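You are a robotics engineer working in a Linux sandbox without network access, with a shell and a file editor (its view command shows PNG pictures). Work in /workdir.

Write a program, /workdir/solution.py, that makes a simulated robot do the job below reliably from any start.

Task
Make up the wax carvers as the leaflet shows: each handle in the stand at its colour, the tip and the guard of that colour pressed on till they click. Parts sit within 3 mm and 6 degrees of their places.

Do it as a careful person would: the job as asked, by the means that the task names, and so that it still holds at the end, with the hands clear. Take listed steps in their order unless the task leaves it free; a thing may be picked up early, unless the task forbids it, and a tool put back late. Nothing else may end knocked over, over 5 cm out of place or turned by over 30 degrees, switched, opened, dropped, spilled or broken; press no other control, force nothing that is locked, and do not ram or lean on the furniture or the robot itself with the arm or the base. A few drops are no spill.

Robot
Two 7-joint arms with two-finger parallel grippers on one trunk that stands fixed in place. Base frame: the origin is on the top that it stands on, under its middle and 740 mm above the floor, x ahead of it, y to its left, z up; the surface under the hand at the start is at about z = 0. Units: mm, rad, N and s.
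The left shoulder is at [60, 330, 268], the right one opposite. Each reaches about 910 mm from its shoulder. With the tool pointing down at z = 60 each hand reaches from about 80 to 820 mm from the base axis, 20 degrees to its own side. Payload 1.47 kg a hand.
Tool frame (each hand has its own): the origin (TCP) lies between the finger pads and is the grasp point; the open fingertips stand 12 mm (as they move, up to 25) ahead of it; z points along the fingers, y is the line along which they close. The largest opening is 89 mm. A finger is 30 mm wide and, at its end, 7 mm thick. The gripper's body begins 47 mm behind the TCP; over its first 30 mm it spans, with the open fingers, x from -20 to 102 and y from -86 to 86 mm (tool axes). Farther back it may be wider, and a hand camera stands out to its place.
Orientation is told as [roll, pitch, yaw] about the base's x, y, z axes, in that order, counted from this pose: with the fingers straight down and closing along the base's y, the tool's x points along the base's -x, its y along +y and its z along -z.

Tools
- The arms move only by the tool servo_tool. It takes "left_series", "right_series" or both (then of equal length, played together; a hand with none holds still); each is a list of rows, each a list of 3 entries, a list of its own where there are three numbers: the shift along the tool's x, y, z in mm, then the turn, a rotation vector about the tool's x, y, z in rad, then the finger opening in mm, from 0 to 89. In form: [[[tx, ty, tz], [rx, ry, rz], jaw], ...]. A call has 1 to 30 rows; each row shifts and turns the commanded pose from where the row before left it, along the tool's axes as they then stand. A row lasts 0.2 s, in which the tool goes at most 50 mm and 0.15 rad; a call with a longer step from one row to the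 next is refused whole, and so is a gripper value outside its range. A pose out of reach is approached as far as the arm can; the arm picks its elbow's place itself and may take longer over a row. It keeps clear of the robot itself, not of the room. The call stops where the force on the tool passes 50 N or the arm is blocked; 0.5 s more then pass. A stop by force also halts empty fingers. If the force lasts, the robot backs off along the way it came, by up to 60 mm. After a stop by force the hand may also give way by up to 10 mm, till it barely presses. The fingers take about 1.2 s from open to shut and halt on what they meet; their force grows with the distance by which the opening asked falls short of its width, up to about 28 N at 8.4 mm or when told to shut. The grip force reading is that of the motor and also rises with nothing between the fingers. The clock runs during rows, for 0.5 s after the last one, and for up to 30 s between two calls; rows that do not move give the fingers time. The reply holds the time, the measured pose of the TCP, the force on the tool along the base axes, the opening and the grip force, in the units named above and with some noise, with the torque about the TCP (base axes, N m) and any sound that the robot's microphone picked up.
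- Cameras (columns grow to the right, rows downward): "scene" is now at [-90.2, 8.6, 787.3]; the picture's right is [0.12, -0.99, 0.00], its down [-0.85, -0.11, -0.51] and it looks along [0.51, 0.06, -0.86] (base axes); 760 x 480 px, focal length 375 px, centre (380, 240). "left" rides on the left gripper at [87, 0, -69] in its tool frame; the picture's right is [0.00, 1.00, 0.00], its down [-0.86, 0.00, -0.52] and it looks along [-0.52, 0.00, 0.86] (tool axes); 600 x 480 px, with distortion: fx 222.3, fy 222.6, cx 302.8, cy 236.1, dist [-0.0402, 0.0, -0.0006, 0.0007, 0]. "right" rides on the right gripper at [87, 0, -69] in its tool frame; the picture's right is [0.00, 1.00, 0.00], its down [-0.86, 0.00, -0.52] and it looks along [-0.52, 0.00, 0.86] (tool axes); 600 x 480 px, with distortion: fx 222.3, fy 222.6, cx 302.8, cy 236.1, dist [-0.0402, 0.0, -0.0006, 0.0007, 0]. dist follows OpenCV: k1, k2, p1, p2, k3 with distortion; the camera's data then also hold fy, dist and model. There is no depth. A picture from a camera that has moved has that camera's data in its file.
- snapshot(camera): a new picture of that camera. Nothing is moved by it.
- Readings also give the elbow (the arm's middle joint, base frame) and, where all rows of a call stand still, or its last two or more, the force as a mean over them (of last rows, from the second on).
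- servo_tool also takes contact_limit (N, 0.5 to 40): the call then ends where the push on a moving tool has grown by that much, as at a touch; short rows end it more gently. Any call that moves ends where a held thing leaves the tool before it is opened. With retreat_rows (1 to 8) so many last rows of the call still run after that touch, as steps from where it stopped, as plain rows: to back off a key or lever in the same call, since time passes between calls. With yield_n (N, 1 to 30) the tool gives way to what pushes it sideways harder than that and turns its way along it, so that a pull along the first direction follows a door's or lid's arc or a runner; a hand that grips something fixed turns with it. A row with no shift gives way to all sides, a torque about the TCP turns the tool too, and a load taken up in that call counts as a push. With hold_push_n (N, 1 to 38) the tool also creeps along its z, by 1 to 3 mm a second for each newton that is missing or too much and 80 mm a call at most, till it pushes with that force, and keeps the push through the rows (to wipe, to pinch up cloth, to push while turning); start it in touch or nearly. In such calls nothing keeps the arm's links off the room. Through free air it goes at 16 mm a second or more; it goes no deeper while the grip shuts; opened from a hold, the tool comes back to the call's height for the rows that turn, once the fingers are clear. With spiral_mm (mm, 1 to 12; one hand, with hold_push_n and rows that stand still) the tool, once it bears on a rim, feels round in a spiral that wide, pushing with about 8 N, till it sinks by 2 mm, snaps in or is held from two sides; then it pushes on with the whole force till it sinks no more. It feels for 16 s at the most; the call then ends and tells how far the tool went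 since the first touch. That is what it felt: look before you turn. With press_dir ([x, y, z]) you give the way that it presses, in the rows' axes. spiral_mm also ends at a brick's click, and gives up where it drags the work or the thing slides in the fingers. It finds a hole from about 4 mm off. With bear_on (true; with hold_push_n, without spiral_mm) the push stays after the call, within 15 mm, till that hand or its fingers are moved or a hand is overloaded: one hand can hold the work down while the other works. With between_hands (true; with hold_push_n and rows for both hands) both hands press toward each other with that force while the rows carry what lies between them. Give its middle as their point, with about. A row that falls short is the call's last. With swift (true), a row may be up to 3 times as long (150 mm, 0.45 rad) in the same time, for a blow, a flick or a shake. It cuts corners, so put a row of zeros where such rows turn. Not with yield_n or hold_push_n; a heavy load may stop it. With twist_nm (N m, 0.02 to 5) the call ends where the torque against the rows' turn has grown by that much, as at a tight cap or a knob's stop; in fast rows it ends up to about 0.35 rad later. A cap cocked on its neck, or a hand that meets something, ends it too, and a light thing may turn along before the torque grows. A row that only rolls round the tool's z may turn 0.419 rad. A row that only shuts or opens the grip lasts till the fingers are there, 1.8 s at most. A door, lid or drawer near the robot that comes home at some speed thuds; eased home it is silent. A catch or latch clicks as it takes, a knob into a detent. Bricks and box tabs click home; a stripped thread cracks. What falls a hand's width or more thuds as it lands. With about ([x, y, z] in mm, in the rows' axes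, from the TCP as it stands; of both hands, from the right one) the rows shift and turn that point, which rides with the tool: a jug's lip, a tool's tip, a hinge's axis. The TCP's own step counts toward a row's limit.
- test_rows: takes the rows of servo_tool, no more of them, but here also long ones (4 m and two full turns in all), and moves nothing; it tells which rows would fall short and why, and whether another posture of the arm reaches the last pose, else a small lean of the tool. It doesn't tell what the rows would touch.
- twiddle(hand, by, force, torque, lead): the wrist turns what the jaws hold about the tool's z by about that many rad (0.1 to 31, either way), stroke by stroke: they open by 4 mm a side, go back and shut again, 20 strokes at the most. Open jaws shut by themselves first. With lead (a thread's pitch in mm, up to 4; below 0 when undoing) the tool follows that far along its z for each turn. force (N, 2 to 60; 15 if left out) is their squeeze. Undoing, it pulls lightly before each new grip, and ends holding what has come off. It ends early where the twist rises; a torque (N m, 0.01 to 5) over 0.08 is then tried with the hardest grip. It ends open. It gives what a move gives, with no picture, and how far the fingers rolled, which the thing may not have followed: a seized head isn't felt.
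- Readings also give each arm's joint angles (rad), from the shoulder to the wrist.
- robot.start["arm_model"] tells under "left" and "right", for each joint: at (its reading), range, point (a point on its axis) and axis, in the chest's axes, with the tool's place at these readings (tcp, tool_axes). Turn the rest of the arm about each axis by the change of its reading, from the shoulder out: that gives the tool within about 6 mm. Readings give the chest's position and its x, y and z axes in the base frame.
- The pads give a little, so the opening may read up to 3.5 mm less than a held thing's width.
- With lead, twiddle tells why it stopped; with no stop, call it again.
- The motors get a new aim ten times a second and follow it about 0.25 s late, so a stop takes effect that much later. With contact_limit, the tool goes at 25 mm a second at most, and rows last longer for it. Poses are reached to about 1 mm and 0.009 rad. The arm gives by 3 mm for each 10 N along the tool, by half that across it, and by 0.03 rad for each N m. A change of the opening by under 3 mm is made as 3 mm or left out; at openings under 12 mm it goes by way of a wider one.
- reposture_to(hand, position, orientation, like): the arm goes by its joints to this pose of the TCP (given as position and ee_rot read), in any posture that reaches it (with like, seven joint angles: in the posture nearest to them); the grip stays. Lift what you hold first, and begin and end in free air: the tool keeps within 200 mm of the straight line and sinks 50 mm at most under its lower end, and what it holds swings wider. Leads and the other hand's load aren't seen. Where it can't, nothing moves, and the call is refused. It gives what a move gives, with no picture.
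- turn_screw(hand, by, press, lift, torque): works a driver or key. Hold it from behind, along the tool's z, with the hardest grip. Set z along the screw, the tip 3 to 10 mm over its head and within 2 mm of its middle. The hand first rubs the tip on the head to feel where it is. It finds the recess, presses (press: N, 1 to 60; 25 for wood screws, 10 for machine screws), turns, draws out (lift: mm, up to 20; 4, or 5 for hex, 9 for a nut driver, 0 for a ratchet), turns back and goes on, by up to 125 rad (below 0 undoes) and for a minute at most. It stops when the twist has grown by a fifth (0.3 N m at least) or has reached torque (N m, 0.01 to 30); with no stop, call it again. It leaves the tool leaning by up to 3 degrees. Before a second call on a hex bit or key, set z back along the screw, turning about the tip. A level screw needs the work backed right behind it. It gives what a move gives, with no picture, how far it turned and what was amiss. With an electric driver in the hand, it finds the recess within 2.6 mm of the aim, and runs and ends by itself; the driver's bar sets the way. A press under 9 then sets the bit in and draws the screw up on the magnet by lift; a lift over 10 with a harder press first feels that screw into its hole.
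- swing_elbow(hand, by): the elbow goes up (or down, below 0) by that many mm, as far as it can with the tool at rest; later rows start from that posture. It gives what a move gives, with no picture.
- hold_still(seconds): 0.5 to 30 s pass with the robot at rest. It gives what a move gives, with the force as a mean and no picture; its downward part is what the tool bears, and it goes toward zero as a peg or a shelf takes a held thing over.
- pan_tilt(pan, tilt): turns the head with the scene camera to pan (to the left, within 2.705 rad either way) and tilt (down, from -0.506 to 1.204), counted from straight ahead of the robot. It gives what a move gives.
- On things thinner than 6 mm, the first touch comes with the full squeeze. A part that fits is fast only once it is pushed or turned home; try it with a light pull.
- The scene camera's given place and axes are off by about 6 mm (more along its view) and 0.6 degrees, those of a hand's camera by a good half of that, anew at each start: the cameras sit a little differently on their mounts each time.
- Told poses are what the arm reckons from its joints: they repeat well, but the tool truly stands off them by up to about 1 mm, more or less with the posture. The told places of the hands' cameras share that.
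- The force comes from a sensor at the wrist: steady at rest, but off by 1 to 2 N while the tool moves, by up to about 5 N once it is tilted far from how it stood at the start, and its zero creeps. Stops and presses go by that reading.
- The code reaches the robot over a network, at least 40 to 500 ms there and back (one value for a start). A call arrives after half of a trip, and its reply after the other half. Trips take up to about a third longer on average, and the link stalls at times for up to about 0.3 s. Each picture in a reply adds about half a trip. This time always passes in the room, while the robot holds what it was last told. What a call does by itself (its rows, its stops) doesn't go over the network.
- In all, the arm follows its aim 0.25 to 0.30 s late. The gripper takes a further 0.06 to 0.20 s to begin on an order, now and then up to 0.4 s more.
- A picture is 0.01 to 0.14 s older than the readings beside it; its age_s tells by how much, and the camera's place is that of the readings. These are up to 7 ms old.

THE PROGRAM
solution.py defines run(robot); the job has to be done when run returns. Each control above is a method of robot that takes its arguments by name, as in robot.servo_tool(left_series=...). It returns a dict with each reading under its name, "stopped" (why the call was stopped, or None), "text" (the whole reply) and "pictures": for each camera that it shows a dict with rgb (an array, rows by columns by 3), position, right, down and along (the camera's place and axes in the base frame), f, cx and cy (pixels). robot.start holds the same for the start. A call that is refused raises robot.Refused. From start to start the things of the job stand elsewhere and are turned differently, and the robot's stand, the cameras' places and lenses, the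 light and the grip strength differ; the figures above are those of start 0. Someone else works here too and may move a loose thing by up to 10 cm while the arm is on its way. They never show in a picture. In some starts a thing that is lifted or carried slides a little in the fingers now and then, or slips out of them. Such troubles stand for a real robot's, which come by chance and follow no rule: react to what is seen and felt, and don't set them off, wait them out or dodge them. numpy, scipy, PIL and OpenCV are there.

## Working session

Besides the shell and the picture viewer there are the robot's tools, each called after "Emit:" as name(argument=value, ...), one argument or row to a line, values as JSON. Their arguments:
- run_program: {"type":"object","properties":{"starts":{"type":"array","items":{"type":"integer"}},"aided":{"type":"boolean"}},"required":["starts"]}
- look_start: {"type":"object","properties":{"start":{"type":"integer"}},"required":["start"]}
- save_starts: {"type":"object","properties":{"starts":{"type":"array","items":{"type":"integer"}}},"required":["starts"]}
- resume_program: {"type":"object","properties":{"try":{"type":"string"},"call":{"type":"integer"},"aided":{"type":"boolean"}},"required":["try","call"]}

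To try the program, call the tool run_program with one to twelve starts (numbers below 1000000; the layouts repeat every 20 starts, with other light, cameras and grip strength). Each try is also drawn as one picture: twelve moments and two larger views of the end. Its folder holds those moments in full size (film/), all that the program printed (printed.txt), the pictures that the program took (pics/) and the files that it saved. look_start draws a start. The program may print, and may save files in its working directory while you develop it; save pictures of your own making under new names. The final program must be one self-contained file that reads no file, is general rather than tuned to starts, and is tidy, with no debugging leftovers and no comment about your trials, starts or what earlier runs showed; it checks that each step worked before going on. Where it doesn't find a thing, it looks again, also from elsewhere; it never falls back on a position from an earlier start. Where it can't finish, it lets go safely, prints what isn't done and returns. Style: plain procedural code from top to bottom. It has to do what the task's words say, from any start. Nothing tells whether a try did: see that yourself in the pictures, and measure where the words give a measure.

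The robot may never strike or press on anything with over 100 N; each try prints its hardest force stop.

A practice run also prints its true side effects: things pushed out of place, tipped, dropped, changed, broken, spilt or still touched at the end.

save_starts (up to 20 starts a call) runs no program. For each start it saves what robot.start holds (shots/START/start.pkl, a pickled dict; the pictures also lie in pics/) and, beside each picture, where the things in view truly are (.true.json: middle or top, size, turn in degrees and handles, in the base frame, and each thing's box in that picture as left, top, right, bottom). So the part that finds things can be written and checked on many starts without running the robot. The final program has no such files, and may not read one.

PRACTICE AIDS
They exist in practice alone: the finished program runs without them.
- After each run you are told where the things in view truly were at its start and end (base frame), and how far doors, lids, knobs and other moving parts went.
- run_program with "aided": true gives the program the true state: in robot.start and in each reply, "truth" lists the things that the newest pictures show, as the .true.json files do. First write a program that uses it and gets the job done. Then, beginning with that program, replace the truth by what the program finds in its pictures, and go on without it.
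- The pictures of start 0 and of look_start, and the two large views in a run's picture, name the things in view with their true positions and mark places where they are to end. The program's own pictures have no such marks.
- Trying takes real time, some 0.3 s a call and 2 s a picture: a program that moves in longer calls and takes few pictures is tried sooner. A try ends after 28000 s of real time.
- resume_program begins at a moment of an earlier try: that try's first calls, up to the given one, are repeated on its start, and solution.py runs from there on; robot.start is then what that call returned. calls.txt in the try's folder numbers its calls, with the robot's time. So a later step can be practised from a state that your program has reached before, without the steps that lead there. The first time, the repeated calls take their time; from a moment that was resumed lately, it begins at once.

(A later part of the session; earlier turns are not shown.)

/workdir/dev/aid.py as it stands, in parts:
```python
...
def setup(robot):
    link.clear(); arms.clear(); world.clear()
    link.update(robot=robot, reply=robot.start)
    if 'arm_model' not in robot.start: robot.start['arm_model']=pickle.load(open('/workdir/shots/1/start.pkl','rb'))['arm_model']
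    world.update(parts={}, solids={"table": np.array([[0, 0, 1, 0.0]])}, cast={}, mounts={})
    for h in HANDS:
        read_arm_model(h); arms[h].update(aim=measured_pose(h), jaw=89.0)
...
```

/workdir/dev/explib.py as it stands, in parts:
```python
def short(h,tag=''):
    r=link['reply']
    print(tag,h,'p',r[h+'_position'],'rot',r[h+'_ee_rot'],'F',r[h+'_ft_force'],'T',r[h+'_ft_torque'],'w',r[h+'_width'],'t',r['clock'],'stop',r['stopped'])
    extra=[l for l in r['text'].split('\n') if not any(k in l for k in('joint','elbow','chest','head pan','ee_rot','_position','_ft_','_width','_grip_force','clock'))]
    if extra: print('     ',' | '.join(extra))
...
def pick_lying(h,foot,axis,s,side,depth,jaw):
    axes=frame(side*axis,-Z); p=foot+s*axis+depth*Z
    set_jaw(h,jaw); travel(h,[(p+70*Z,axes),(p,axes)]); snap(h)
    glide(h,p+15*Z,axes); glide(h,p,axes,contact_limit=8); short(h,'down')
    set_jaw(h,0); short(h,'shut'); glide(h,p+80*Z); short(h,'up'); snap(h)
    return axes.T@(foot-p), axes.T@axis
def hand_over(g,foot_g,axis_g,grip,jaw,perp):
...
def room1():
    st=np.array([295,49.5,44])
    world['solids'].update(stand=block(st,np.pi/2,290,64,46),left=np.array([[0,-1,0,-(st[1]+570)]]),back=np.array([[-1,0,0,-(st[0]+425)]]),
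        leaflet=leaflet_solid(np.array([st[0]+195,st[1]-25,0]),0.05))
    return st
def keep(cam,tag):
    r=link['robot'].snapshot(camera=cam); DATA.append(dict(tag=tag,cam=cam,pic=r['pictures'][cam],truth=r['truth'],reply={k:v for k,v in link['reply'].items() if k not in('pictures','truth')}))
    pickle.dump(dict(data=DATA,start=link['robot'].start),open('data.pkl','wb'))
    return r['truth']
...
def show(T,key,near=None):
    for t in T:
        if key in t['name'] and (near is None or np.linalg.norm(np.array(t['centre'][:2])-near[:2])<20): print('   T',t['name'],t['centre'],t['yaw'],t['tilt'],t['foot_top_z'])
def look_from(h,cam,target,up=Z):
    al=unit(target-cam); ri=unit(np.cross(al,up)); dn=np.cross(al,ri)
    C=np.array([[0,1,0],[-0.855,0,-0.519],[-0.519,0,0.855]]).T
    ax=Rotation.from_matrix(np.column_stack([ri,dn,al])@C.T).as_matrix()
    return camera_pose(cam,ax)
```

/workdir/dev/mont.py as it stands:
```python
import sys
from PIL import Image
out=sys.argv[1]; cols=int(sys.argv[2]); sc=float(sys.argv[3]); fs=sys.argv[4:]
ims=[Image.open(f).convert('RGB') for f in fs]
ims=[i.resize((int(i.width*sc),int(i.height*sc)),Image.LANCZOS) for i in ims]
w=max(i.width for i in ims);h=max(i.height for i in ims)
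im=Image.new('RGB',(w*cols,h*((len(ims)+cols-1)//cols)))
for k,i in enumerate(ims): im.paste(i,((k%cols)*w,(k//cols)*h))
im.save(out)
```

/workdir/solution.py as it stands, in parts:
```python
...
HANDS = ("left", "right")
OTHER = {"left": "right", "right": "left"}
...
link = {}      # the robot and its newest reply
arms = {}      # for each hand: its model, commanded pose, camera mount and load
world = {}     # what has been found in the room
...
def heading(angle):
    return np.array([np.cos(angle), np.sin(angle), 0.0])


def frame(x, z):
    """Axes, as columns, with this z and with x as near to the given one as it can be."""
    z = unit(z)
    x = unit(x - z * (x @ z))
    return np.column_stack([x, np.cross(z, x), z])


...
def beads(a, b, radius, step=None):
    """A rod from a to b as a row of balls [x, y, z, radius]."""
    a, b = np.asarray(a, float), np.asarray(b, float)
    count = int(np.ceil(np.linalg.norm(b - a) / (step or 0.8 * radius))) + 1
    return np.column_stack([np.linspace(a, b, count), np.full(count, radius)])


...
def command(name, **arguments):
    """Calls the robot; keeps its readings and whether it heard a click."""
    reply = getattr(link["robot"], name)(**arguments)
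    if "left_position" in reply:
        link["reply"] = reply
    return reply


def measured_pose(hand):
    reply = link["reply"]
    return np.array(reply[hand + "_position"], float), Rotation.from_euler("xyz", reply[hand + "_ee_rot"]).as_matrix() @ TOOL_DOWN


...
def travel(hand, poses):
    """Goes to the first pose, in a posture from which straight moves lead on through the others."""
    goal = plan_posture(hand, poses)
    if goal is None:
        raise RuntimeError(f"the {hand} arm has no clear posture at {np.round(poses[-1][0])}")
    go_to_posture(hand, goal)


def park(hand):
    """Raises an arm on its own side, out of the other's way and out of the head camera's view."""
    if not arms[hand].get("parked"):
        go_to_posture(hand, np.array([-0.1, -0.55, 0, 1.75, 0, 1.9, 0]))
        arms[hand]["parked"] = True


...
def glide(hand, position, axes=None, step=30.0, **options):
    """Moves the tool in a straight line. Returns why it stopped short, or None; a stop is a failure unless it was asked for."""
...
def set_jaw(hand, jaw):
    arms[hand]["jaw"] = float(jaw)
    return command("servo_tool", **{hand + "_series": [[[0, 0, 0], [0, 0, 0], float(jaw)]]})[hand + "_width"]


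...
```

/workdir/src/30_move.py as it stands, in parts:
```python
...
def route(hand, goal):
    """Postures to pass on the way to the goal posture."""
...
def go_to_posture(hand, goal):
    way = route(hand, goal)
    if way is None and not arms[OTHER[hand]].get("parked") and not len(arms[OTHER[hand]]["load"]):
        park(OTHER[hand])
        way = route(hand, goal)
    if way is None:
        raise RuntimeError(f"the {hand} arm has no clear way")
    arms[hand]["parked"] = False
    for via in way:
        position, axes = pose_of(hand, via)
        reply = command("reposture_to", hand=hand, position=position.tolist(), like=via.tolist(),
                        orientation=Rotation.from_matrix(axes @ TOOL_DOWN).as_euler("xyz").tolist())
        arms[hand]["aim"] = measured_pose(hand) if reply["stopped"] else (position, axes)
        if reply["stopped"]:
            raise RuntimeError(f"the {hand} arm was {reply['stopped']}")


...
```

Emit:
resume_program(
  try="007_start1",
  call=66,
  aided=true,
)

```text
start 1: the program ran to its end; ended at 142 s after 43 calls; force stops 2, the hardest at 50 N; side effects: none; picture: runs/008_start1/film.png
truly, at the start (base frame, mm): needle carver handle middle [376.0, 218.0, 23.0], turned -62.0 degrees; spoon carver handle middle [325.0, 313.0, 23.0], turned -62.0 degrees; ball carver handle middle [393.0, 186.0, 23.0], turned -62.0 degrees; hook carver handle middle [341.0, 282.0, 23.0], turned -62.0 degrees; loop carver handle middle [359.0, 249.0, 23.0], turned -62.0 degrees; needle tip middle [203.0, -198.0, 36.0], turned -86.0 degrees; tip guard middle [301.0, -238.0, 16.0], turned -156.0 degrees; spoon tip middle [209.0, -278.0, 36.0], turned -86.0 degrees; tip guard middle [241.0, -308.0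, 8.0], turned 173.0 degrees; ball tip middle [198.0, -118.0, 34.0], turned -86.0 degrees; tip guard middle [263.0, -271.0, 8.0], turned -3.0 degrees; hook tip middle [206.0, -238.0, 36.0], turned -86.0 degrees; tip guard middle [324.0, -360.0, 8.0], turned -35.0 degrees; loop tip middle [201.0, -158.0, 36.0], turned -86.0 degrees; tip guard middle [480.0, -205.0, 8.0], turned -92.0 degrees; guard board middle [317.0, -276.0, 14.0], turned -117.0 degrees
truly, at the end (base frame, mm): needle carver handle middle [375.0, 219.0, 23.0], turned -62.0 degrees; spoon carver handle middle [324.0, 314.0, 22.0], turned -62.0 degrees; ball carver handle middle [392.0, 187.0, 23.0], turned -62.0 degrees; hook carver handle middle [295.0, 2.0, 59.0], turned -101.0 degrees; loop carver handle middle [358.0, 251.0, 23.0], turned -62.0 degrees; needle tip middle [203.0, -198.0, 36.0], turned -86.0 degrees; tip guard middle [301.0, -239.0, 15.0], turned -156.0 degrees; spoon tip middle [209.0, -278.0, 36.0], turned -86.0 degrees; tip guard middle [241.0, -308.0, 8.0], turned 173.0 degrees; ball tip middle [198.0, -118.0, 34.0], turned -86.0 degrees; tip guard middle [263.0, -271.0, 8.0], turned -3.0 degrees; hook tip middle [295.0, 1.0, 124.0], turned -80.0 degrees; tip guard middle [308.0, 20.0, 76.0], turned 167.0 degrees; loop tip middle [201.0, -158.0, 36.0], turned -86.0 degrees; tip guard middle [480.0, -205.0, 8.0], turned -92.0 degrees
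15.2 t 128.0 stop stopped in row 17 (left hand): the force on the tool changed by as much as was asked; the commanded pose now lies on the row's line, as far along as the tool got
      stopped in row 17 (left hand): the force on the tool changed by as much as was asked; the commanded pose now lies on the row's line, as far along as the tool got
   T hook carver handle [295.0, 2.0, 59.0] -101.0 0 [10.0, 107.0]
   T hook tip [295.0, 2.0, 123.0] -80.0 1 [96.0, 150.0]
push10 left p [300.5, 23.0, 137.8] rot [0.012, 0.049, -3.042] F [-0.5, 0.1, -0.1] T [-0.01, -0.07, 0.0] w 15.2 t 130.9 stop stopped in row 10 (left hand): the force on the tool passed its limit at 50 N (the readings are from after the stop); the commanded pose is now the measured one
      left_mean force: [-0.2, 0.27, 2.46] | right_mean force: [0.2, -0.36, -0.09] | stops so far: 1, the hardest at 50 N | stopped in row 10 (left hand): the force on the tool passed its limit at 50 N (the readings are from after the stop); the commanded pose is now the measured one
   T hook carver handle [294.0, 2.0, 59.0] -101.0 2 [10.0, 107.0]
   T hook tip [293.0, 0.0, 123.0] -80.0 2 [96.0, 150.0]
push20 left p [305.6, 19.4, 133.3] rot [0.033, 0.049, -3.04] F [-1.4, 4.6, 21.0] T [-0.43, 0.11, -0.05] w 15.2 t 133.6 stop None
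      left_mean force: [-0.86, 3.62, 17.2] | right_mean force: [0.27, -0.49, -0.09] | stops so far: 1, the hardest at 50 N
   T hook carver handle [295.0, 1.0, 59.0] -101.0 2 [10.0, 107.0]
   T hook tip [296.0, -2.0, 123.0] -81.0 4 [96.0, 150.0]
push36 left p [306.8, 18.8, 132.9] rot [0.042, 0.044, -3.044] F [-5.5, 10.3, 36.5] T [-0.57, 0.45, -0.22] w 15.2 t 136.3 stop None
      left_mean force: [-5.34, 9.91, 34.99] | right_mean force: [0.26, -0.51, -0.07] | stops so far: 1, the hardest at 50 N
   T hook carver handle [295.0, 1.0, 59.0] -101.0 2 [10.0, 107.0]
   T hook tip [296.0, -3.0, 123.0] -81.0 5 [96.0, 150.0]
done left p [295.6, 5.4, 240.9] rot [0.04, 0.042, -3.046] F [-0.7, 0.2, -0.4] T [-0.02, -0.09, 0.0] w 34.8 t 139.9 stop None
      stops so far: 2, the hardest at 50 N
   T hook carver handle [295.0, 2.0, 59.0] -101.0 0 [10.0, 107.0]
   T hook tip [296.0, 1.0, 124.0] -80.0 2 [97.0, 151.0]
clear left p [327.1, 356.6, 498.1] rot [0.004, 0.047, -3.038] F [-0.6, 0.0, -0.1] T [-0.01, -0.08, -0.01] w 34.8 t 141.7 stop None
      stops so far: 2, the hardest at 50 N
   T hook carver handle [295.0, 2.0, 59.0] -101.0 0 [10.0, 107.0]
   T hook tip [295.0, 1.0, 124.0] -80.0 2 [97.0, 151.0]
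```

```bash
cd /workdir && cut -c1-190 runs/008_start1/printed.txt | grep -v "mean force" | head -24; ls runs/008_start1/pics | grep png | tr '\n' ' '; python3 dev/mont.py pics/a.png 4 0.75 $(ls runs/008_start1/pics/*.png | grep -v 000_ | head -16)
```

```text
down right p [335.6, -344.1, 29.0] rot [0.0, -0.002, -2.183] F [0.5, 0.0, 0.7] T [0.03, 0.04, -0.01] w 33.5 t 82.1 stop stopped in row 1 (right hand): the force on the tool changed by as muc
      stopped in row 1 (right hand): the force on the tool changed by as much as was asked; the commanded pose now lies on the row's line, as far along as the tool got
shut right p [335.1, -343.9, 29.5] rot [0.0, -0.002, -2.183] F [0.0, 0.4, 1.2] T [0.03, 0.06, 0.01] w 14.8 t 83.5 stop None
up right p [334.5, -344.2, 106.6] rot [0.002, -0.002, -2.183] F [0.1, -0.3, -0.1] T [0.05, 0.01, 0.01] w 14.8 t 84.7 stop None
gap 4.99843404648
present right p [309.8, -44.7, 262.0] rot [0.004, -0.783, 1.566] F [0.3, -0.4, 0.2] T [0.0, 0.03, 0.03] w 14.8 t 88.8 stop None
every row is in reach
at left p [310.1, 0.2, 279.9] rot [0.783, 0.004, 3.14] F [-2.0, 0.0, 0.8] T [0.06, -0.21, 0.21] w 33.5 t 95.3 stop None
shut left p [310.3, 1.3, 279.1] rot [0.78, 0.002, 3.142] F [-1.4, 2.7, 0.8] T [0.1, -0.19, 0.11] w 15.2 t 96.7 stop None
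giver right p [310.5, -45.6, 262.9] rot [0.002, -0.787, 1.567] F [-0.3, -3.3, 1.6] T [0.11, 0.0, 0.11] w 14.8 t 96.7 stop None
released left p [310.0, 0.4, 280.0] rot [0.784, 0.003, 3.14] F [-2.1, -0.1, 0.7] T [0.05, -0.22, 0.21] w 15.2 t 97.9 stop None
the right arm has no clear way
above left p [327.5, 357.2, 498.9] rot [-0.002, 0.044, -3.042] F [-0.3, 0.0, -0.2] T [0.0, -0.04, 0.0] w 15.2 t 106.8 stop None
   T hook carver handle [295.0, 2.0, 59.0] -102.0 0 [10.0, 107.0]
   T hook tip [295.0, 3.0, 123.0] -80.0 1 [96.0, 150.0]
touch left p [296.8, 23.8, 166.2] rot [0.0, 0.044, -3.044] F [-0.3, 0.0, 2.5] T [-0.05, -0.02, 0.0] w 15.2 t 128.0 stop stopped in row 17 (left hand): the force on the tool changed by as muc
      stopped in row 17 (left hand): the force on the tool changed by as much as was asked; the commanded pose now lies on the row's line, as far along as the tool got
   T hook carver handle [295.0, 2.0, 59.0] -101.0 0 [10.0, 107.0]
   T hook tip [295.0, 2.0, 123.0] -80.0 1 [96.0, 150.0]
push10 left p [300.5, 23.0, 137.8] rot [0.012, 0.049, -3.042] F [-0.5, 0.1, -0.1] T [-0.01, -0.07, 0.0] w 15.2 t 130.9 stop stopped in row 10 (left hand): the force on the tool passed its li
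   T hook carver handle [294.0, 2.0, 59.0] -101.0 2 [10.0, 107.0]
   T hook tip [293.0, 0.0, 123.0] -80.0 2 [96.0, 150.0]
push20 left p [305.6, 19.4, 133.3] rot [0.033, 0.049, -3.04] F [-1.4, 4.6, 21.0] T [-0.43, 0.11, -0.05] w 15.2 t 133.6 stop None
   T hook carver handle [295.0, 1.0, 59.0] -101.0 2 [10.0, 107.0]
085_right.png 091_right.png 092_right.png 097_left.png 098_right.png 099_scene.png 103_left.png 104_right.png 109_right.png 110_left.png 114_left.png 116_right.png 119_right.png 121_right.png 123_right.png 126_right.png 129_right.png 131_right.png 
```

View /workdir/pics/a.png

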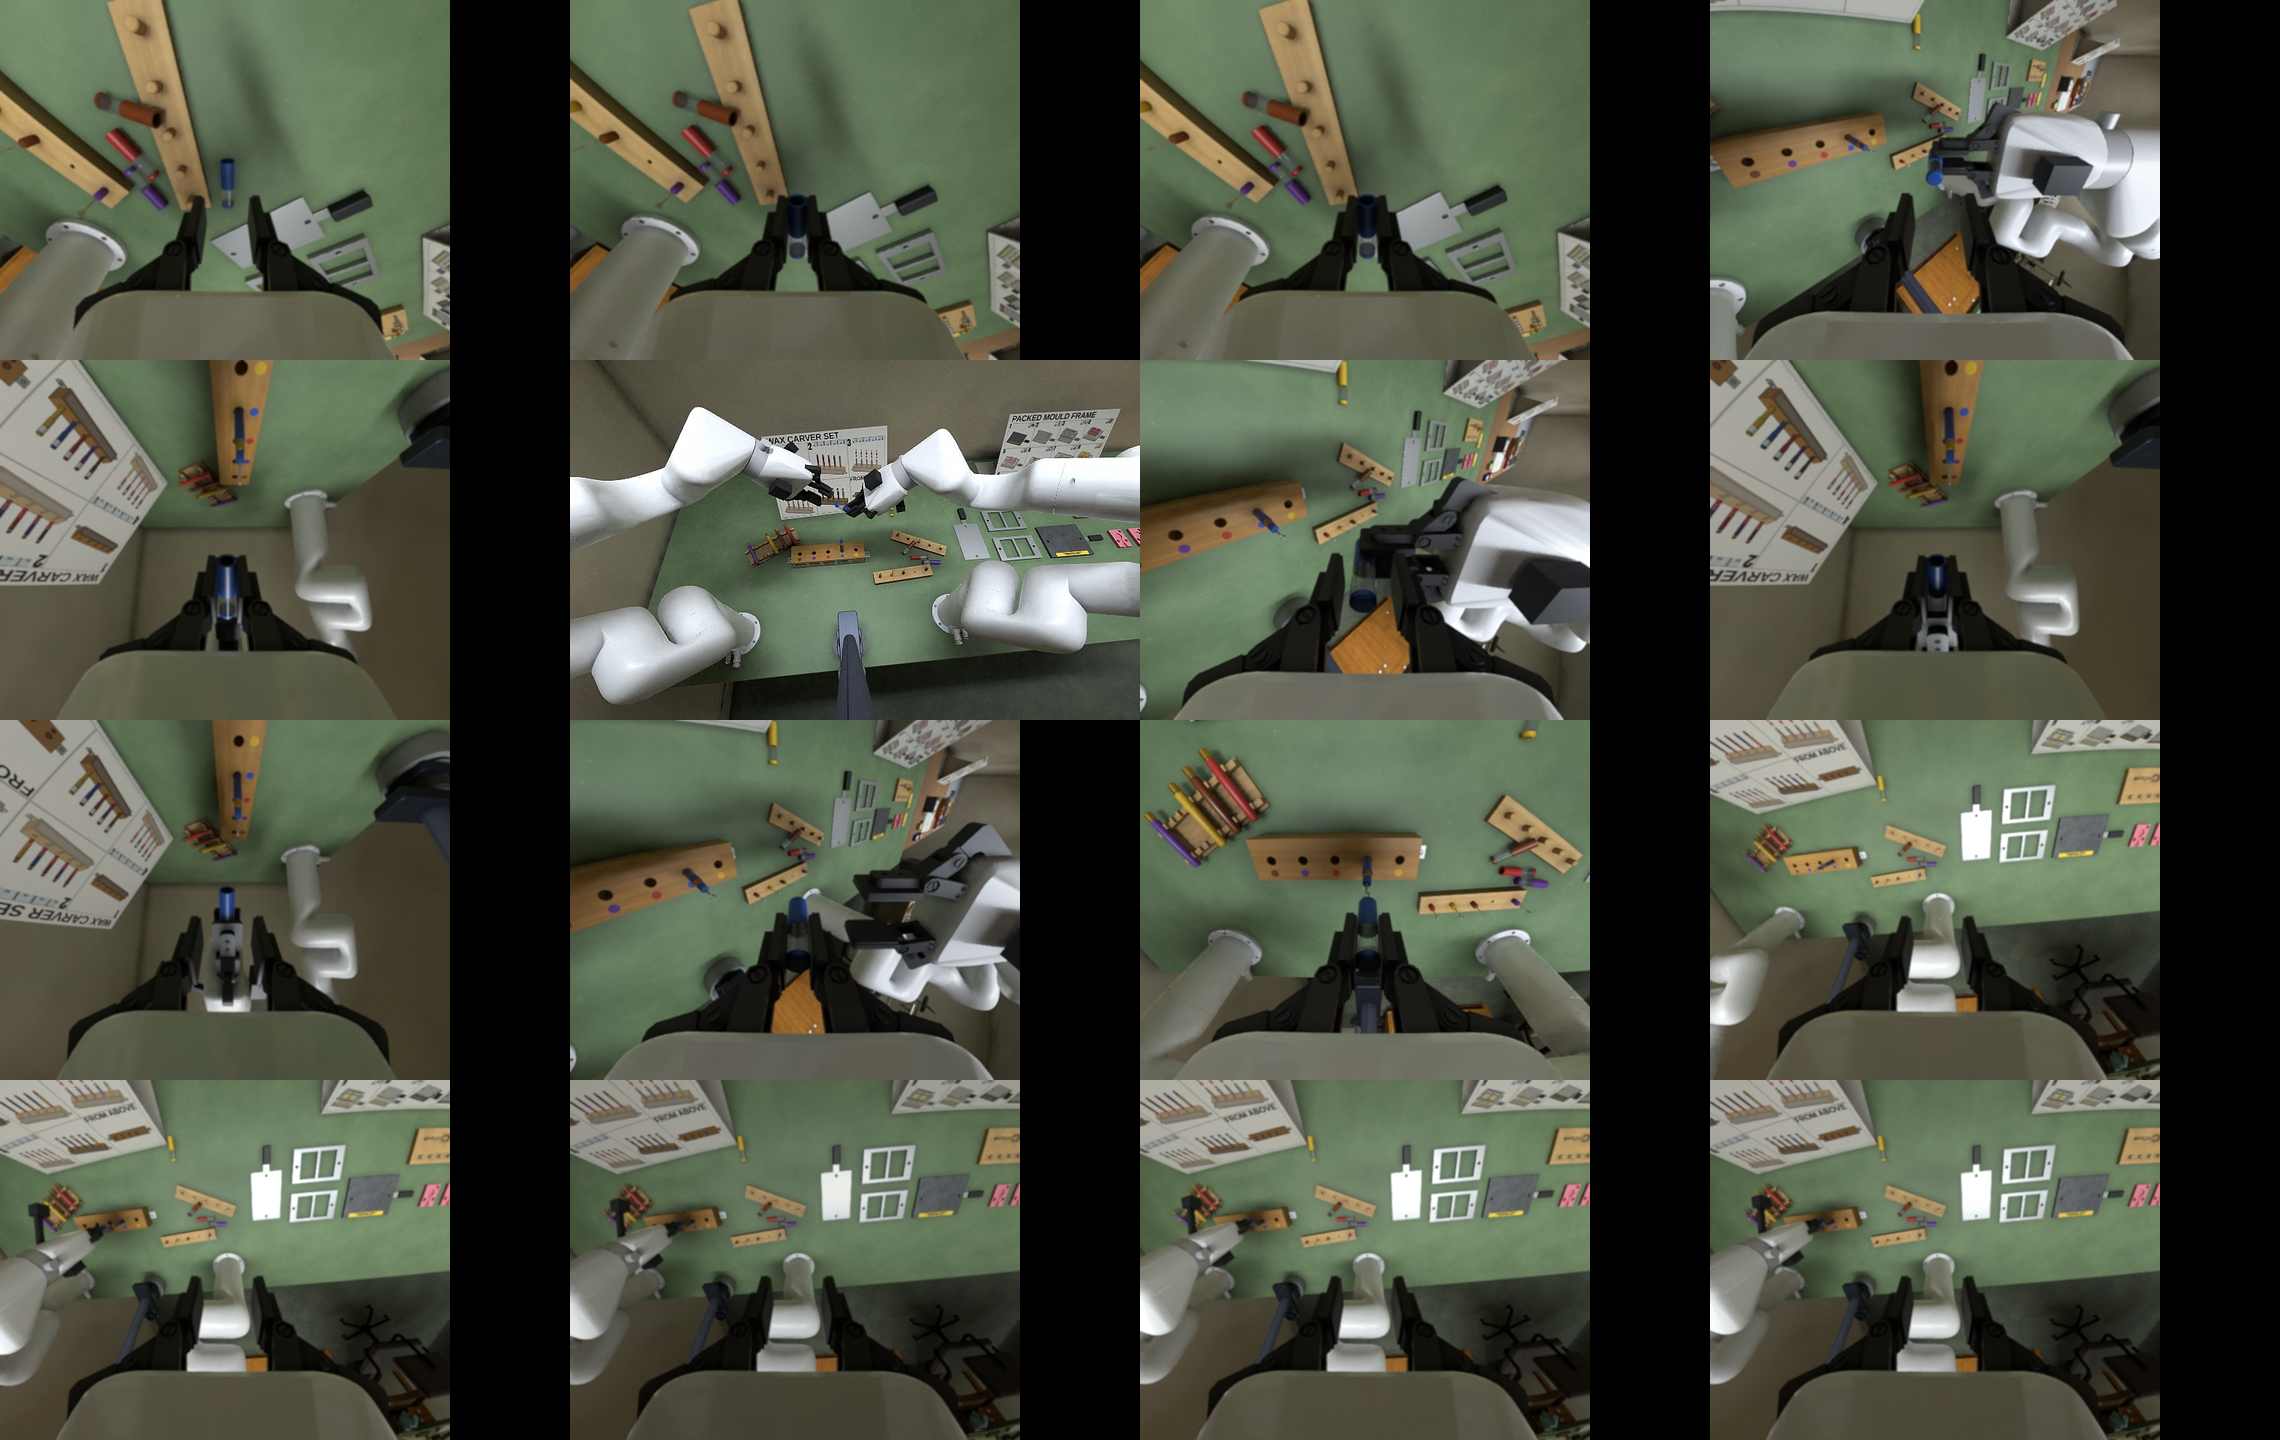

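```bash
cd /workdir && grep -n "" runs/008_start1/calls.txt | sed -n '88,100p'; cat > dev/exp5.py <<'E'
def run(robot):
    setup(robot); st=room1(); hole=st+[0,-48,0]
    world['parts']['h']=dict(kind='handle',foot=np.array([295,1.5,10.]),axis=Z)
    world['parts']['t']=dict(kind='tip',foot=np.array([295,1.5,96.]),axis=Z)
    h='left'; arms[h].update(jaw=0,load=beads((0,0,0),(0,0,50),8)); arms['right'].update(jaw=39)
    ax=frame(X,-Z); top=np.array([295,1.5,0.]); short(h,'start')
    for c in ([0,-170,230],[40,-180,260],[0,-200,280]):
        try: travel('right',[look_from('right',top+c,top+[0,0,150])]); print('view',c); break
        except RuntimeError as e: print(e)
    def s(tag): short(h,tag); T=keep('right',tag); show(T,'hook'); show(T,'guard',top)
    s('above')
    glide(h,top+(85+56)*Z,ax,contact_limit=3); s('touch')
    for f in (10,20,36):
        r=command('servo_tool',left_series=[[[0,0,0],[0,0,0],0]]*10,hold_push_n=f); s(f'push{f}')
    arms[h]['aim']=measured_pose(h)
    set_jaw(h,34); glide(h,measured_pose(h)[0]+70*Z); s('done'); arms[h]['load']=np.zeros((0,4))
    park('left'); s('clear'); park('right')
    for h,p in (('right',[400,-100,0]),('left',[400,-60,0])):
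        p=np.array(p,float); travel(h,[(p+100*Z,ax),(p+30*Z,ax)])
        for jaw in (0,16,34,60):
            set_jaw(h,jaw); glide(h,p+33*Z); glide(h,p+15*Z,step=2,contact_limit=3); print(h,jaw,link['reply'][h+'_position'],link['reply'][h+'_ft_force']); glide(h,p+35*Z)
        glide(h,p+100*Z); park(h)
E
cat src/[1-4]*.py dev/aid.py dev/explib.py dev/exp5.py > solution.py
```

```text
88:88 97.9 s servo_tool
89:89 98.9 s servo_tool
90:90 99.0 s snapshot
91:91 99.1 s snapshot
92:92 102.0 s reposture_to
93:93 103.6 s reposture_to
94:94 103.7 s snapshot
95:95 106.8 s reposture_to
96:96 108.0 s snapshot
97:97 128.0 s servo_tool
98:98 128.0 s snapshot
99:99 130.9 s servo_tool
100:100 131.0 s snapshot
```

Emit:
resume_program(
  try="008_start1",
  call=93,
  aided=true,
)

```text
start 1: the program ran to its end; ended at 178 s after 54 calls; force stops 0; side effects: none; picture: runs/009_start1/film.png
truly, at the start (base frame, mm): needle carver handle middle [376.0, 218.0, 23.0], turned -62.0 degrees; spoon carver handle middle [325.0, 313.0, 23.0], turned -62.0 degrees; ball carver handle middle [393.0, 186.0, 23.0], turned -62.0 degrees; hook carver handle middle [341.0, 282.0, 23.0], turned -62.0 degrees; loop carver handle middle [359.0, 249.0, 23.0], turned -62.0 degrees; needle tip middle [203.0, -198.0, 36.0], turned -86.0 degrees; tip guard middle [301.0, -238.0, 16.0], turned -156.0 degrees; spoon tip middle [209.0, -278.0, 36.0], turned -86.0 degrees; tip guard middle [241.0, -308.0, 8.0], turned 173.0 degrees; ball tip middle [198.0, -118.0, 34.0], turned -86.0 degrees; tip guard middle [263.0, -271.0, 8.0], turned -3.0 degrees; hook tip middle [206.0, -238.0, 36.0], turned -86.0 degrees; tip guard middle [324.0, -360.0, 8.0], turned -35.0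 degrees; loop tip middle [201.0, -158.0, 36.0], turned -86.0 degrees; tip guard middle [480.0, -205.0, 8.0], turned -92.0 degrees; guard board middle [317.0, -276.0, 14.0], turned -117.0 degrees
truly, at the end (base frame, mm): needle carver handle middle [375.0, 219.0, 23.0], turned -62.0 degrees; spoon carver handle middle [324.0, 314.0, 22.0], turned -62.0 degrees; ball carver handle middle [392.0, 187.0, 23.0], turned -62.0 degrees; hook carver handle middle [295.0, 2.0, 59.0], turned -101.0 degrees; loop carver handle middle [358.0, 251.0, 23.0], turned -62.0 degrees; needle tip middle [203.0, -198.0, 36.0], turned -86.0 degrees; tip guard middle [301.0, -238.0, 16.0], turned -156.0 degrees; spoon tip middle [209.0, -278.0, 36.0], turned -86.0 degrees; tip guard middle [241.0, -308.0, 8.0], turned 173.0 degrees; ball tip middle [198.0, -118.0, 34.0], turned -86.0 degrees; tip guard middle [263.0, -271.0, 8.0], turned -3.0 degrees; hook tip middle [295.0, 2.0, 123.0], turned -82.0 degrees; tip guard middle [324.0, -360.0, 8.0], turned -35.0 degrees; loop tip middle [201.0, -158.0, 36.0], turned -86.0 degrees; tip guard middle [480.0, -205.0, 8.0], turned -92.0 degrees
.0]
   T hook tip [295.0, 3.0, 123.0] -80.0 1 [96.0, 150.0]
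touch left p [294.4, 1.9, 173.9] rot [-0.002, 0.002, 3.14] F [-0.2, -0.1, 1.2] T [0.01, -0.04, 0.0] w 0.0 t 108.5 stop stopped in row 2 (left hand): the force on the tool changed by as much as was asked; the commanded pose now lies on the row's line, as far along as the tool got
      stopped in row 2 (left hand): the force on the tool changed by as much as was asked; the commanded pose now lies on the row's line, as far along as the tool got
   T hook carver handle [295.0, 2.0, 59.0] -102.0 1 [10.0, 107.0]
   T hook tip [296.0, 0.0, 123.0] -80.0 3 [96.0, 150.0]
push10 left p [296.4, -0.6, 173.0] rot [0.009, 0.003, 3.142] F [-0.6, 0.0, 10.0] T [-0.02, -0.08, 0.0] w 0.0 t 111.2 stop None
      left_mean force: [-0.49, -0.06, 8.86] | right_mean force: [0.49, -0.69, 0.7]
   T hook carver handle [296.0, 1.0, 59.0] -102.0 2 [10.0, 107.0]
   T hook tip [297.0, -2.0, 123.0] -80.0 4 [96.0, 150.0]
push20 left p [297.6, -1.8, 173.0] rot [0.016, 0.009, 3.142] F [-1.1, 0.8, 19.5] T [-0.05, -0.06, 0.0] w 0.0 t 113.9 stop None
      left_mean force: [-1.39, 1.34, 18.85] | right_mean force: [0.49, -0.68, 0.74]
   T hook carver handle [296.0, 1.0, 59.0] -101.0 2 [10.0, 108.0]
   T hook tip [298.0, -2.0, 123.0] -81.0 6 [96.0, 151.0]
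push36 left p [299.0, -3.1, 172.7] rot [0.019, 0.012, 3.142] F [-5.2, 7.0, 36.2] T [0.08, -0.01, -0.01] w 0.0 t 116.6 stop None
      left_mean force: [-4.71, 6.49, 34.66] | right_mean force: [0.46, -0.66, 0.73]
   T hook carver handle [296.0, 1.0, 59.0] -101.0 2 [10.0, 108.0]
   T hook tip [299.0, -3.0, 123.0] -82.0 8 [96.0, 151.0]
done left p [294.7, 2.0, 223.5] rot [0.0, -0.003, 3.14] F [-0.4, -0.1, -0.1] T [0.03, -0.06, 0.0] w 34.0 t 120.6 stop None
   T hook carver handle [295.0, 2.0, 59.0] -101.0 0 [10.0, 107.0]
   T hook tip [295.0, 2.0, 123.0] -82.0 2 [96.0, 150.0]
clear left p [328.5, 356.5, 497.4] rot [0.002, 0.04, -3.042] F [-0.3, 0.2, -0.1] T [-0.03, -0.03, 0.0] w 34.0 t 123.3 stop None
   T hook carver handle [295.0, 2.0, 59.0] -101.0 0 [10.0, 107.0]
   T hook tip [295.0, 2.0, 123.0] -82.0 2 [96.0, 150.0]
right 0 [399.8, -100.3, 24.8] [-0.1, -0.6, 0.7]
right 16 [400.1, -99.8, 25.7] [0.1, -0.5, 0.7]
right 34 [400.5, -99.6, 24.8] [0.5, -0.3, 0.2]
right 60 [399.6, -100.1, 21.4] [-0.1, -0.6, 0.4]
left 0 [399.8, -60.4, 24.2] [-0.6, 0.4, 0.7]
left 16 [400.1, -59.6, 25.2] [-0.2, 0.0, 0.4]
left 34 [400.1, -60.0, 24.7] [-0.5, 0.4, 0.8]
left 60 [400.0, -59.9, 21.0] [-0.4, 0.1, 0.3]
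```

```bash
cd /workdir && cut -c1-200 runs/009_start1/printed.txt | grep -v "^      stopped" | sed 's/left_mean force.*right_mean force: [^|]*//' | head -60; python3 dev/mont.py pics/a.png 4 0.9 $(ls runs/009_start1/pics/*.png | grep -v 000_ | tail -8)
```

```text
start left p [294.6, 1.5, 215.6] rot [-0.003, 0.002, 3.14] F [-0.4, -0.3, 0.0] T [0.05, -0.05, -0.01] w 0.0 t 100.7 stop None
the right arm has no clear way
view [40, -180, 260]
above left p [294.8, 1.5, 216.0] rot [-0.002, 0.002, 3.14] F [-0.4, -0.1, -0.1] T [0.02, -0.05, 0.0] w 0.0 t 105.8 stop None
   T hook carver handle [295.0, 2.0, 59.0] -102.0 0 [10.0, 107.0]
   T hook tip [295.0, 3.0, 123.0] -80.0 1 [96.0, 150.0]
touch left p [294.4, 1.9, 173.9] rot [-0.002, 0.002, 3.14] F [-0.2, -0.1, 1.2] T [0.01, -0.04, 0.0] w 0.0 t 108.5 stop stopped in row 2 (left hand): the force on the tool changed by as much as was ask
   T hook carver handle [295.0, 2.0, 59.0] -102.0 1 [10.0, 107.0]
   T hook tip [296.0, 0.0, 123.0] -80.0 3 [96.0, 150.0]
push10 left p [296.4, -0.6, 173.0] rot [0.009, 0.003, 3.142] F [-0.6, 0.0, 10.0] T [-0.02, -0.08, 0.0] w 0.0 t 111.2 stop None
      
   T hook carver handle [296.0, 1.0, 59.0] -102.0 2 [10.0, 107.0]
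   T hook tip [297.0, -2.0, 123.0] -80.0 4 [96.0, 150.0]
push20 left p [297.6, -1.8, 173.0] rot [0.016, 0.009, 3.142] F [-1.1, 0.8, 19.5] T [-0.05, -0.06, 0.0] w 0.0 t 113.9 stop None
      
   T hook carver handle [296.0, 1.0, 59.0] -101.0 2 [10.0, 108.0]
   T hook tip [298.0, -2.0, 123.0] -81.0 6 [96.0, 151.0]
push36 left p [299.0, -3.1, 172.7] rot [0.019, 0.012, 3.142] F [-5.2, 7.0, 36.2] T [0.08, -0.01, -0.01] w 0.0 t 116.6 stop None
      
   T hook carver handle [296.0, 1.0, 59.0] -101.0 2 [10.0, 108.0]
   T hook tip [299.0, -3.0, 123.0] -82.0 8 [96.0, 151.0]
done left p [294.7, 2.0, 223.5] rot [0.0, -0.003, 3.14] F [-0.4, -0.1, -0.1] T [0.03, -0.06, 0.0] w 34.0 t 120.6 stop None
   T hook carver handle [295.0, 2.0, 59.0] -101.0 0 [10.0, 107.0]
   T hook tip [295.0, 2.0, 123.0] -82.0 2 [96.0, 150.0]
clear left p [328.5, 356.5, 497.4] rot [0.002, 0.04, -3.042] F [-0.3, 0.2, -0.1] T [-0.03, -0.03, 0.0] w 34.0 t 123.3 stop None
   T hook carver handle [295.0, 2.0, 59.0] -101.0 0 [10.0, 107.0]
   T hook tip [295.0, 2.0, 123.0] -82.0 2 [96.0, 150.0]
right 0 [399.8, -100.3, 24.8] [-0.1, -0.6, 0.7]
right 16 [400.1, -99.8, 25.7] [0.1, -0.5, 0.7]
right 34 [400.5, -99.6, 24.8] [0.5, -0.3, 0.2]
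right 60 [399.6, -100.1, 21.4] [-0.1, -0.6, 0.4]
left 0 [399.8, -60.4, 24.2] [-0.6, 0.4, 0.7]
left 16 [400.1, -59.6, 25.2] [-0.2, 0.0, 0.4]
left 34 [400.1, -60.0, 24.7] [-0.5, 0.4, 0.8]
left 60 [400.0, -59.9, 21.0] [-0.4, 0.1, 0.3]
```

View /workdir/pics/a.png

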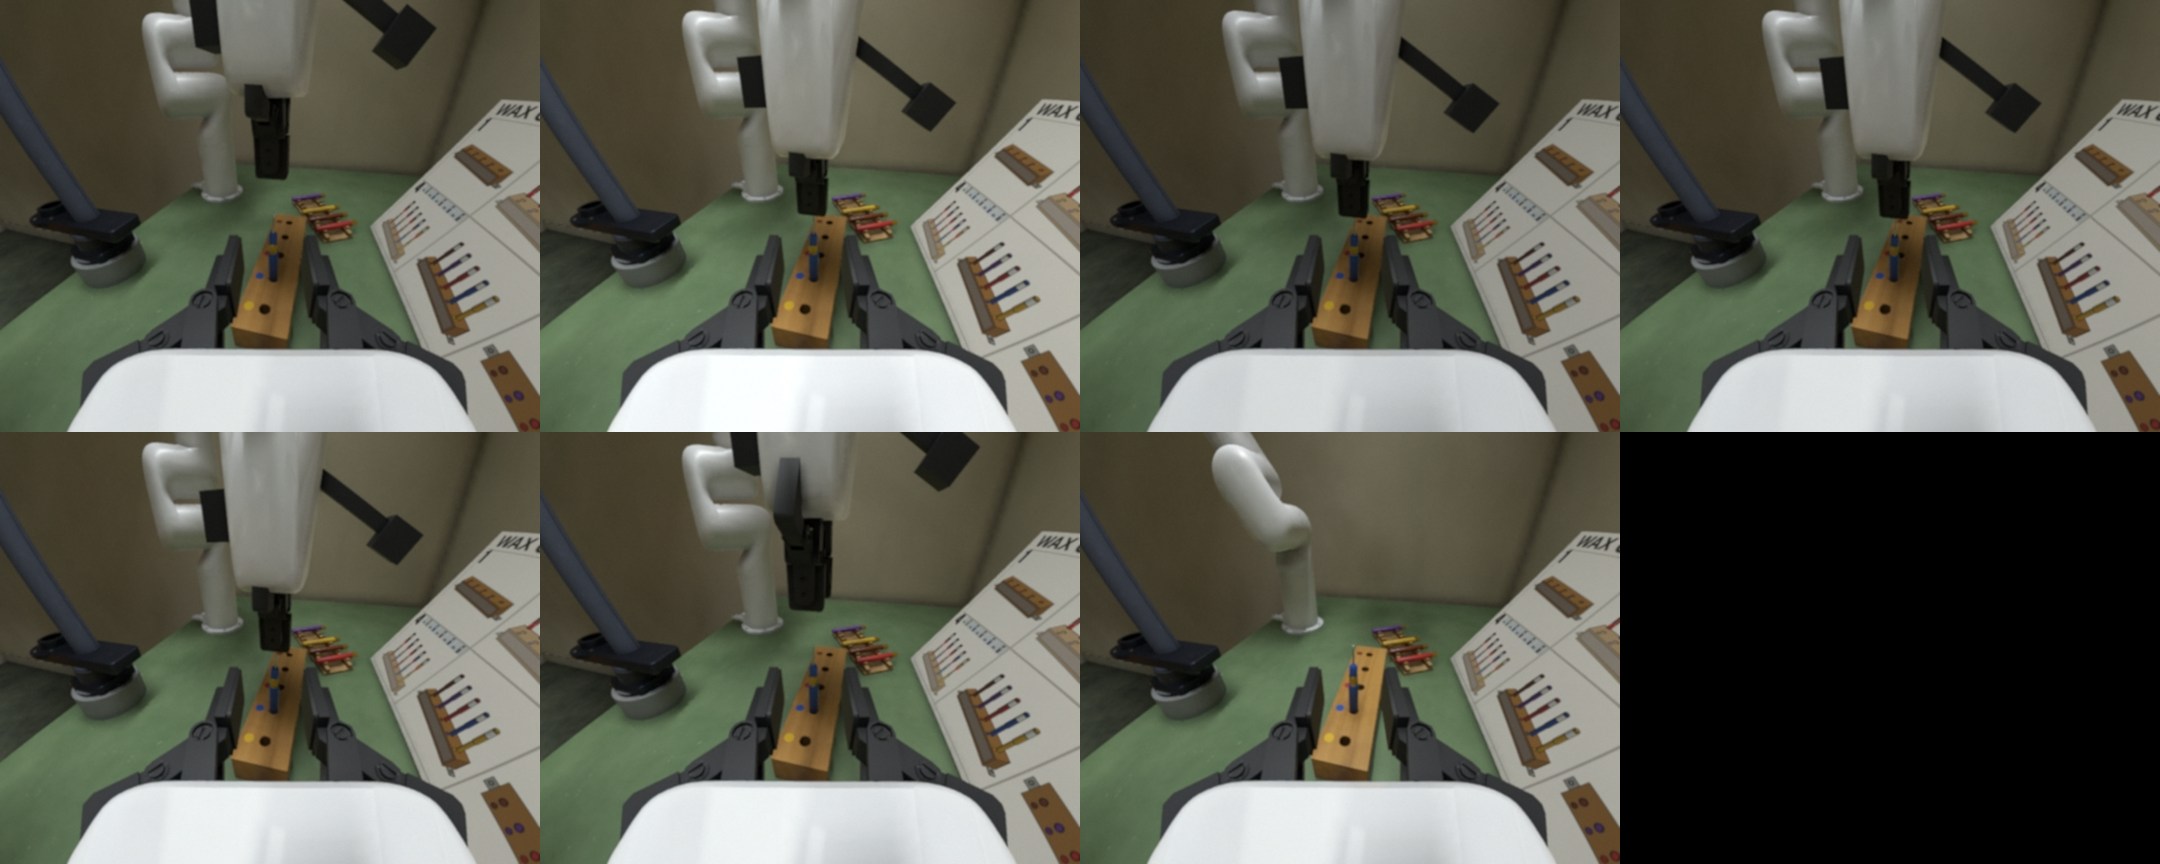

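```bash
cd /workdir && python3 - <<'E'
s=open('src/30_move.py').read()
s=s.replace('''    if way is None and not arms[OTHER[hand]].get("parked") and not len(arms[OTHER[hand]]["load"]):
        park(OTHER[hand])
        way = route(hand, goal)
''','')
open('src/30_move.py','w').write(s)
E
cat > dev/exp4.py <<'E'
def run(robot):
    setup(robot); st=room1(); hole=st+[0,-48,0]
    world['parts']['h']=dict(kind='handle',foot=np.array([295,1.5,10.]),axis=Z)
    world['parts']['t']=dict(kind='tip',foot=np.array([295,1.5,96.]),axis=Z)
    for h in HANDS: arms[h]['jaw']=link['reply'][h+'_width']
    a=heading(np.radians(-125)); foot=np.array([324,-360,8])-31.5*a
    fg,ag=pick_lying('right',foot,a,12,-1,18.5,23); keep('right','held')
    if link['reply']['right_width']<10: return
    h=hand_over('right',fg,ag,56,34,True)
    ax=frame(X,-Z); top=np.array([295,1.5,0.]); 
    travel(h,[(top+(160+56)*Z,ax),(top+(90+56)*Z,ax)]); keep(h,'own')
    travel('right',[look_from('right',top+[40,-180,260],top+[0,0,150])])
    def s(tag): short(h,tag); T=keep('right',tag); show(T,'hook'); show(T,'guard',top)
    s('above')
    glide(h,top+(85+56)*Z,contact_limit=3); s('touch')
    for f in (10,20,36):
        r=command('servo_tool',left_series=[[[0,0,0],[0,0,0],0]]*10,hold_push_n=f); s(f'push{f}')
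    arms[h]['aim']=measured_pose(h)
    set_jaw(h,34); glide(h,measured_pose(h)[0]+70*Z); s('done')
    park('left'); s('clear'); park('right')
E
cat src/[1-4]*.py dev/aid.py dev/explib.py dev/exp4.py > solution.py
```

```text
(no output)
```

Emit:
resume_program(
  try="007_start1",
  call=66,
  aided=true,
)

```text
start 1: the program crashed; ended at 78 s after 2 calls; force stops 0; side effects: none; picture: runs/010_start1/film.png
truly, at the start (base frame, mm): needle carver handle middle [376.0, 218.0, 23.0], turned -62.0 degrees; spoon carver handle middle [325.0, 313.0, 23.0], turned -62.0 degrees; ball carver handle middle [393.0, 186.0, 23.0], turned -62.0 degrees; hook carver handle middle [341.0, 282.0, 23.0], turned -62.0 degrees; loop carver handle middle [359.0, 249.0, 23.0], turned -62.0 degrees; needle tip middle [203.0, -198.0, 36.0], turned -86.0 degrees; tip guard middle [301.0, -238.0, 16.0], turned -156.0 degrees; spoon tip middle [209.0, -278.0, 36.0], turned -86.0 degrees; tip guard middle [241.0, -308.0, 8.0], turned 173.0 degrees; ball tip middle [198.0, -118.0, 34.0], turned -86.0 degrees; tip guard middle [263.0, -271.0, 8.0], turned -3.0 degrees; hook tip middle [206.0, -238.0, 36.0], turned -86.0 degrees; tip guard middle [324.0, -360.0, 8.0], turned -35.0 degrees; loop tip middle [201.0, -158.0, 36.0], turned -86.0 degrees; tip guard middle [480.0, -205.0, 8.0], turned -92.0 degrees; guard board middle [317.0, -276.0, 14.0], turned -117.0 degrees
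truly, at the end (base frame, mm): needle carver handle middle [375.0, 219.0, 23.0], turned -62.0 degrees; spoon carver handle middle [324.0, 314.0, 22.0], turned -62.0 degrees; ball carver handle middle [392.0, 187.0, 23.0], turned -62.0 degrees; hook carver handle middle [295.0, 2.0, 59.0], turned -102.0 degrees; loop carver handle middle [358.0, 251.0, 23.0], turned -62.0 degrees; needle tip middle [203.0, -198.0, 36.0], turned -86.0 degrees; tip guard middle [301.0, -238.0, 16.0], turned -156.0 degrees; spoon tip middle [209.0, -278.0, 36.0], turned -86.0 degrees; tip guard middle [241.0, -308.0, 8.0], turned 173.0 degrees; ball tip middle [198.0, -118.0, 34.0], turned -86.0 degrees; tip guard middle [263.0, -271.0, 8.0], turned -3.0 degrees; hook tip middle [295.0, 3.0, 123.0], turned -80.0 degrees; tip guard middle [324.0, -360.0, 8.0], turned -35.0 degrees; loop tip middle [201.0, -158.0, 36.0], turned -86.0 degrees; tip guard middle [480.0, -205.0, 8.0], turned -92.0 degrees
Traceback (most recent call last):
  File "solution.py", line 528, in run
    fg,ag=pick_lying('right',foot,a,12,-1,18.5,23); keep('right','held')
          ~~~~~~~~~~^^^^^^^^^^^^^^^^^^^^^^^^^^^^^^
  File "solution.py", line 485, in pick_lying
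    set_jaw(h,jaw); travel(h,[(p+70*Z,axes),(p,axes)]); snap(h)
                    ~~~~~~^^^^^^^^^^^^^^^^^^^^^^^^^^^^
  File "solution.py", line 349, in travel
    go_to_posture(hand, goal)
    ~~~~~~~~~~~~~^^^^^^^^^^^^
  File "solution.py", line 337, in go_to_posture
    reply = command("reposture_to", hand=hand, position=position.tolist(), like=via.tolist(),
  File "solution.py", line 241, in command
    reply = getattr(link["robot"], name)(**arguments)
Refused: it found no way there; nothing moved
```

```bash
cd /workdir && cut -c1-200 runs/010_start1/printed.txt | grep -v "^      stopped" | sed 's/left_mean force.*right_mean force: [^|]*//' | head -8; python3 dev/mont.py pics/a.png 4 0.9 $(ls runs/010_start1/pics/*.png | grep -v 000_ | tail -8)
```

```text
Traceback (most recent call last):
  File "solution.py", line 528, in run
    fg,ag=pick_lying('right',foot,a,12,-1,18.5,23); keep('right','held')
Traceback (most recent call last):
  File "/workdir/dev/mont.py", line 6, in <module>
    w=max(i.width for i in ims);h=max(i.height for i in ims)
ValueError: max() iterable argument is empty
```

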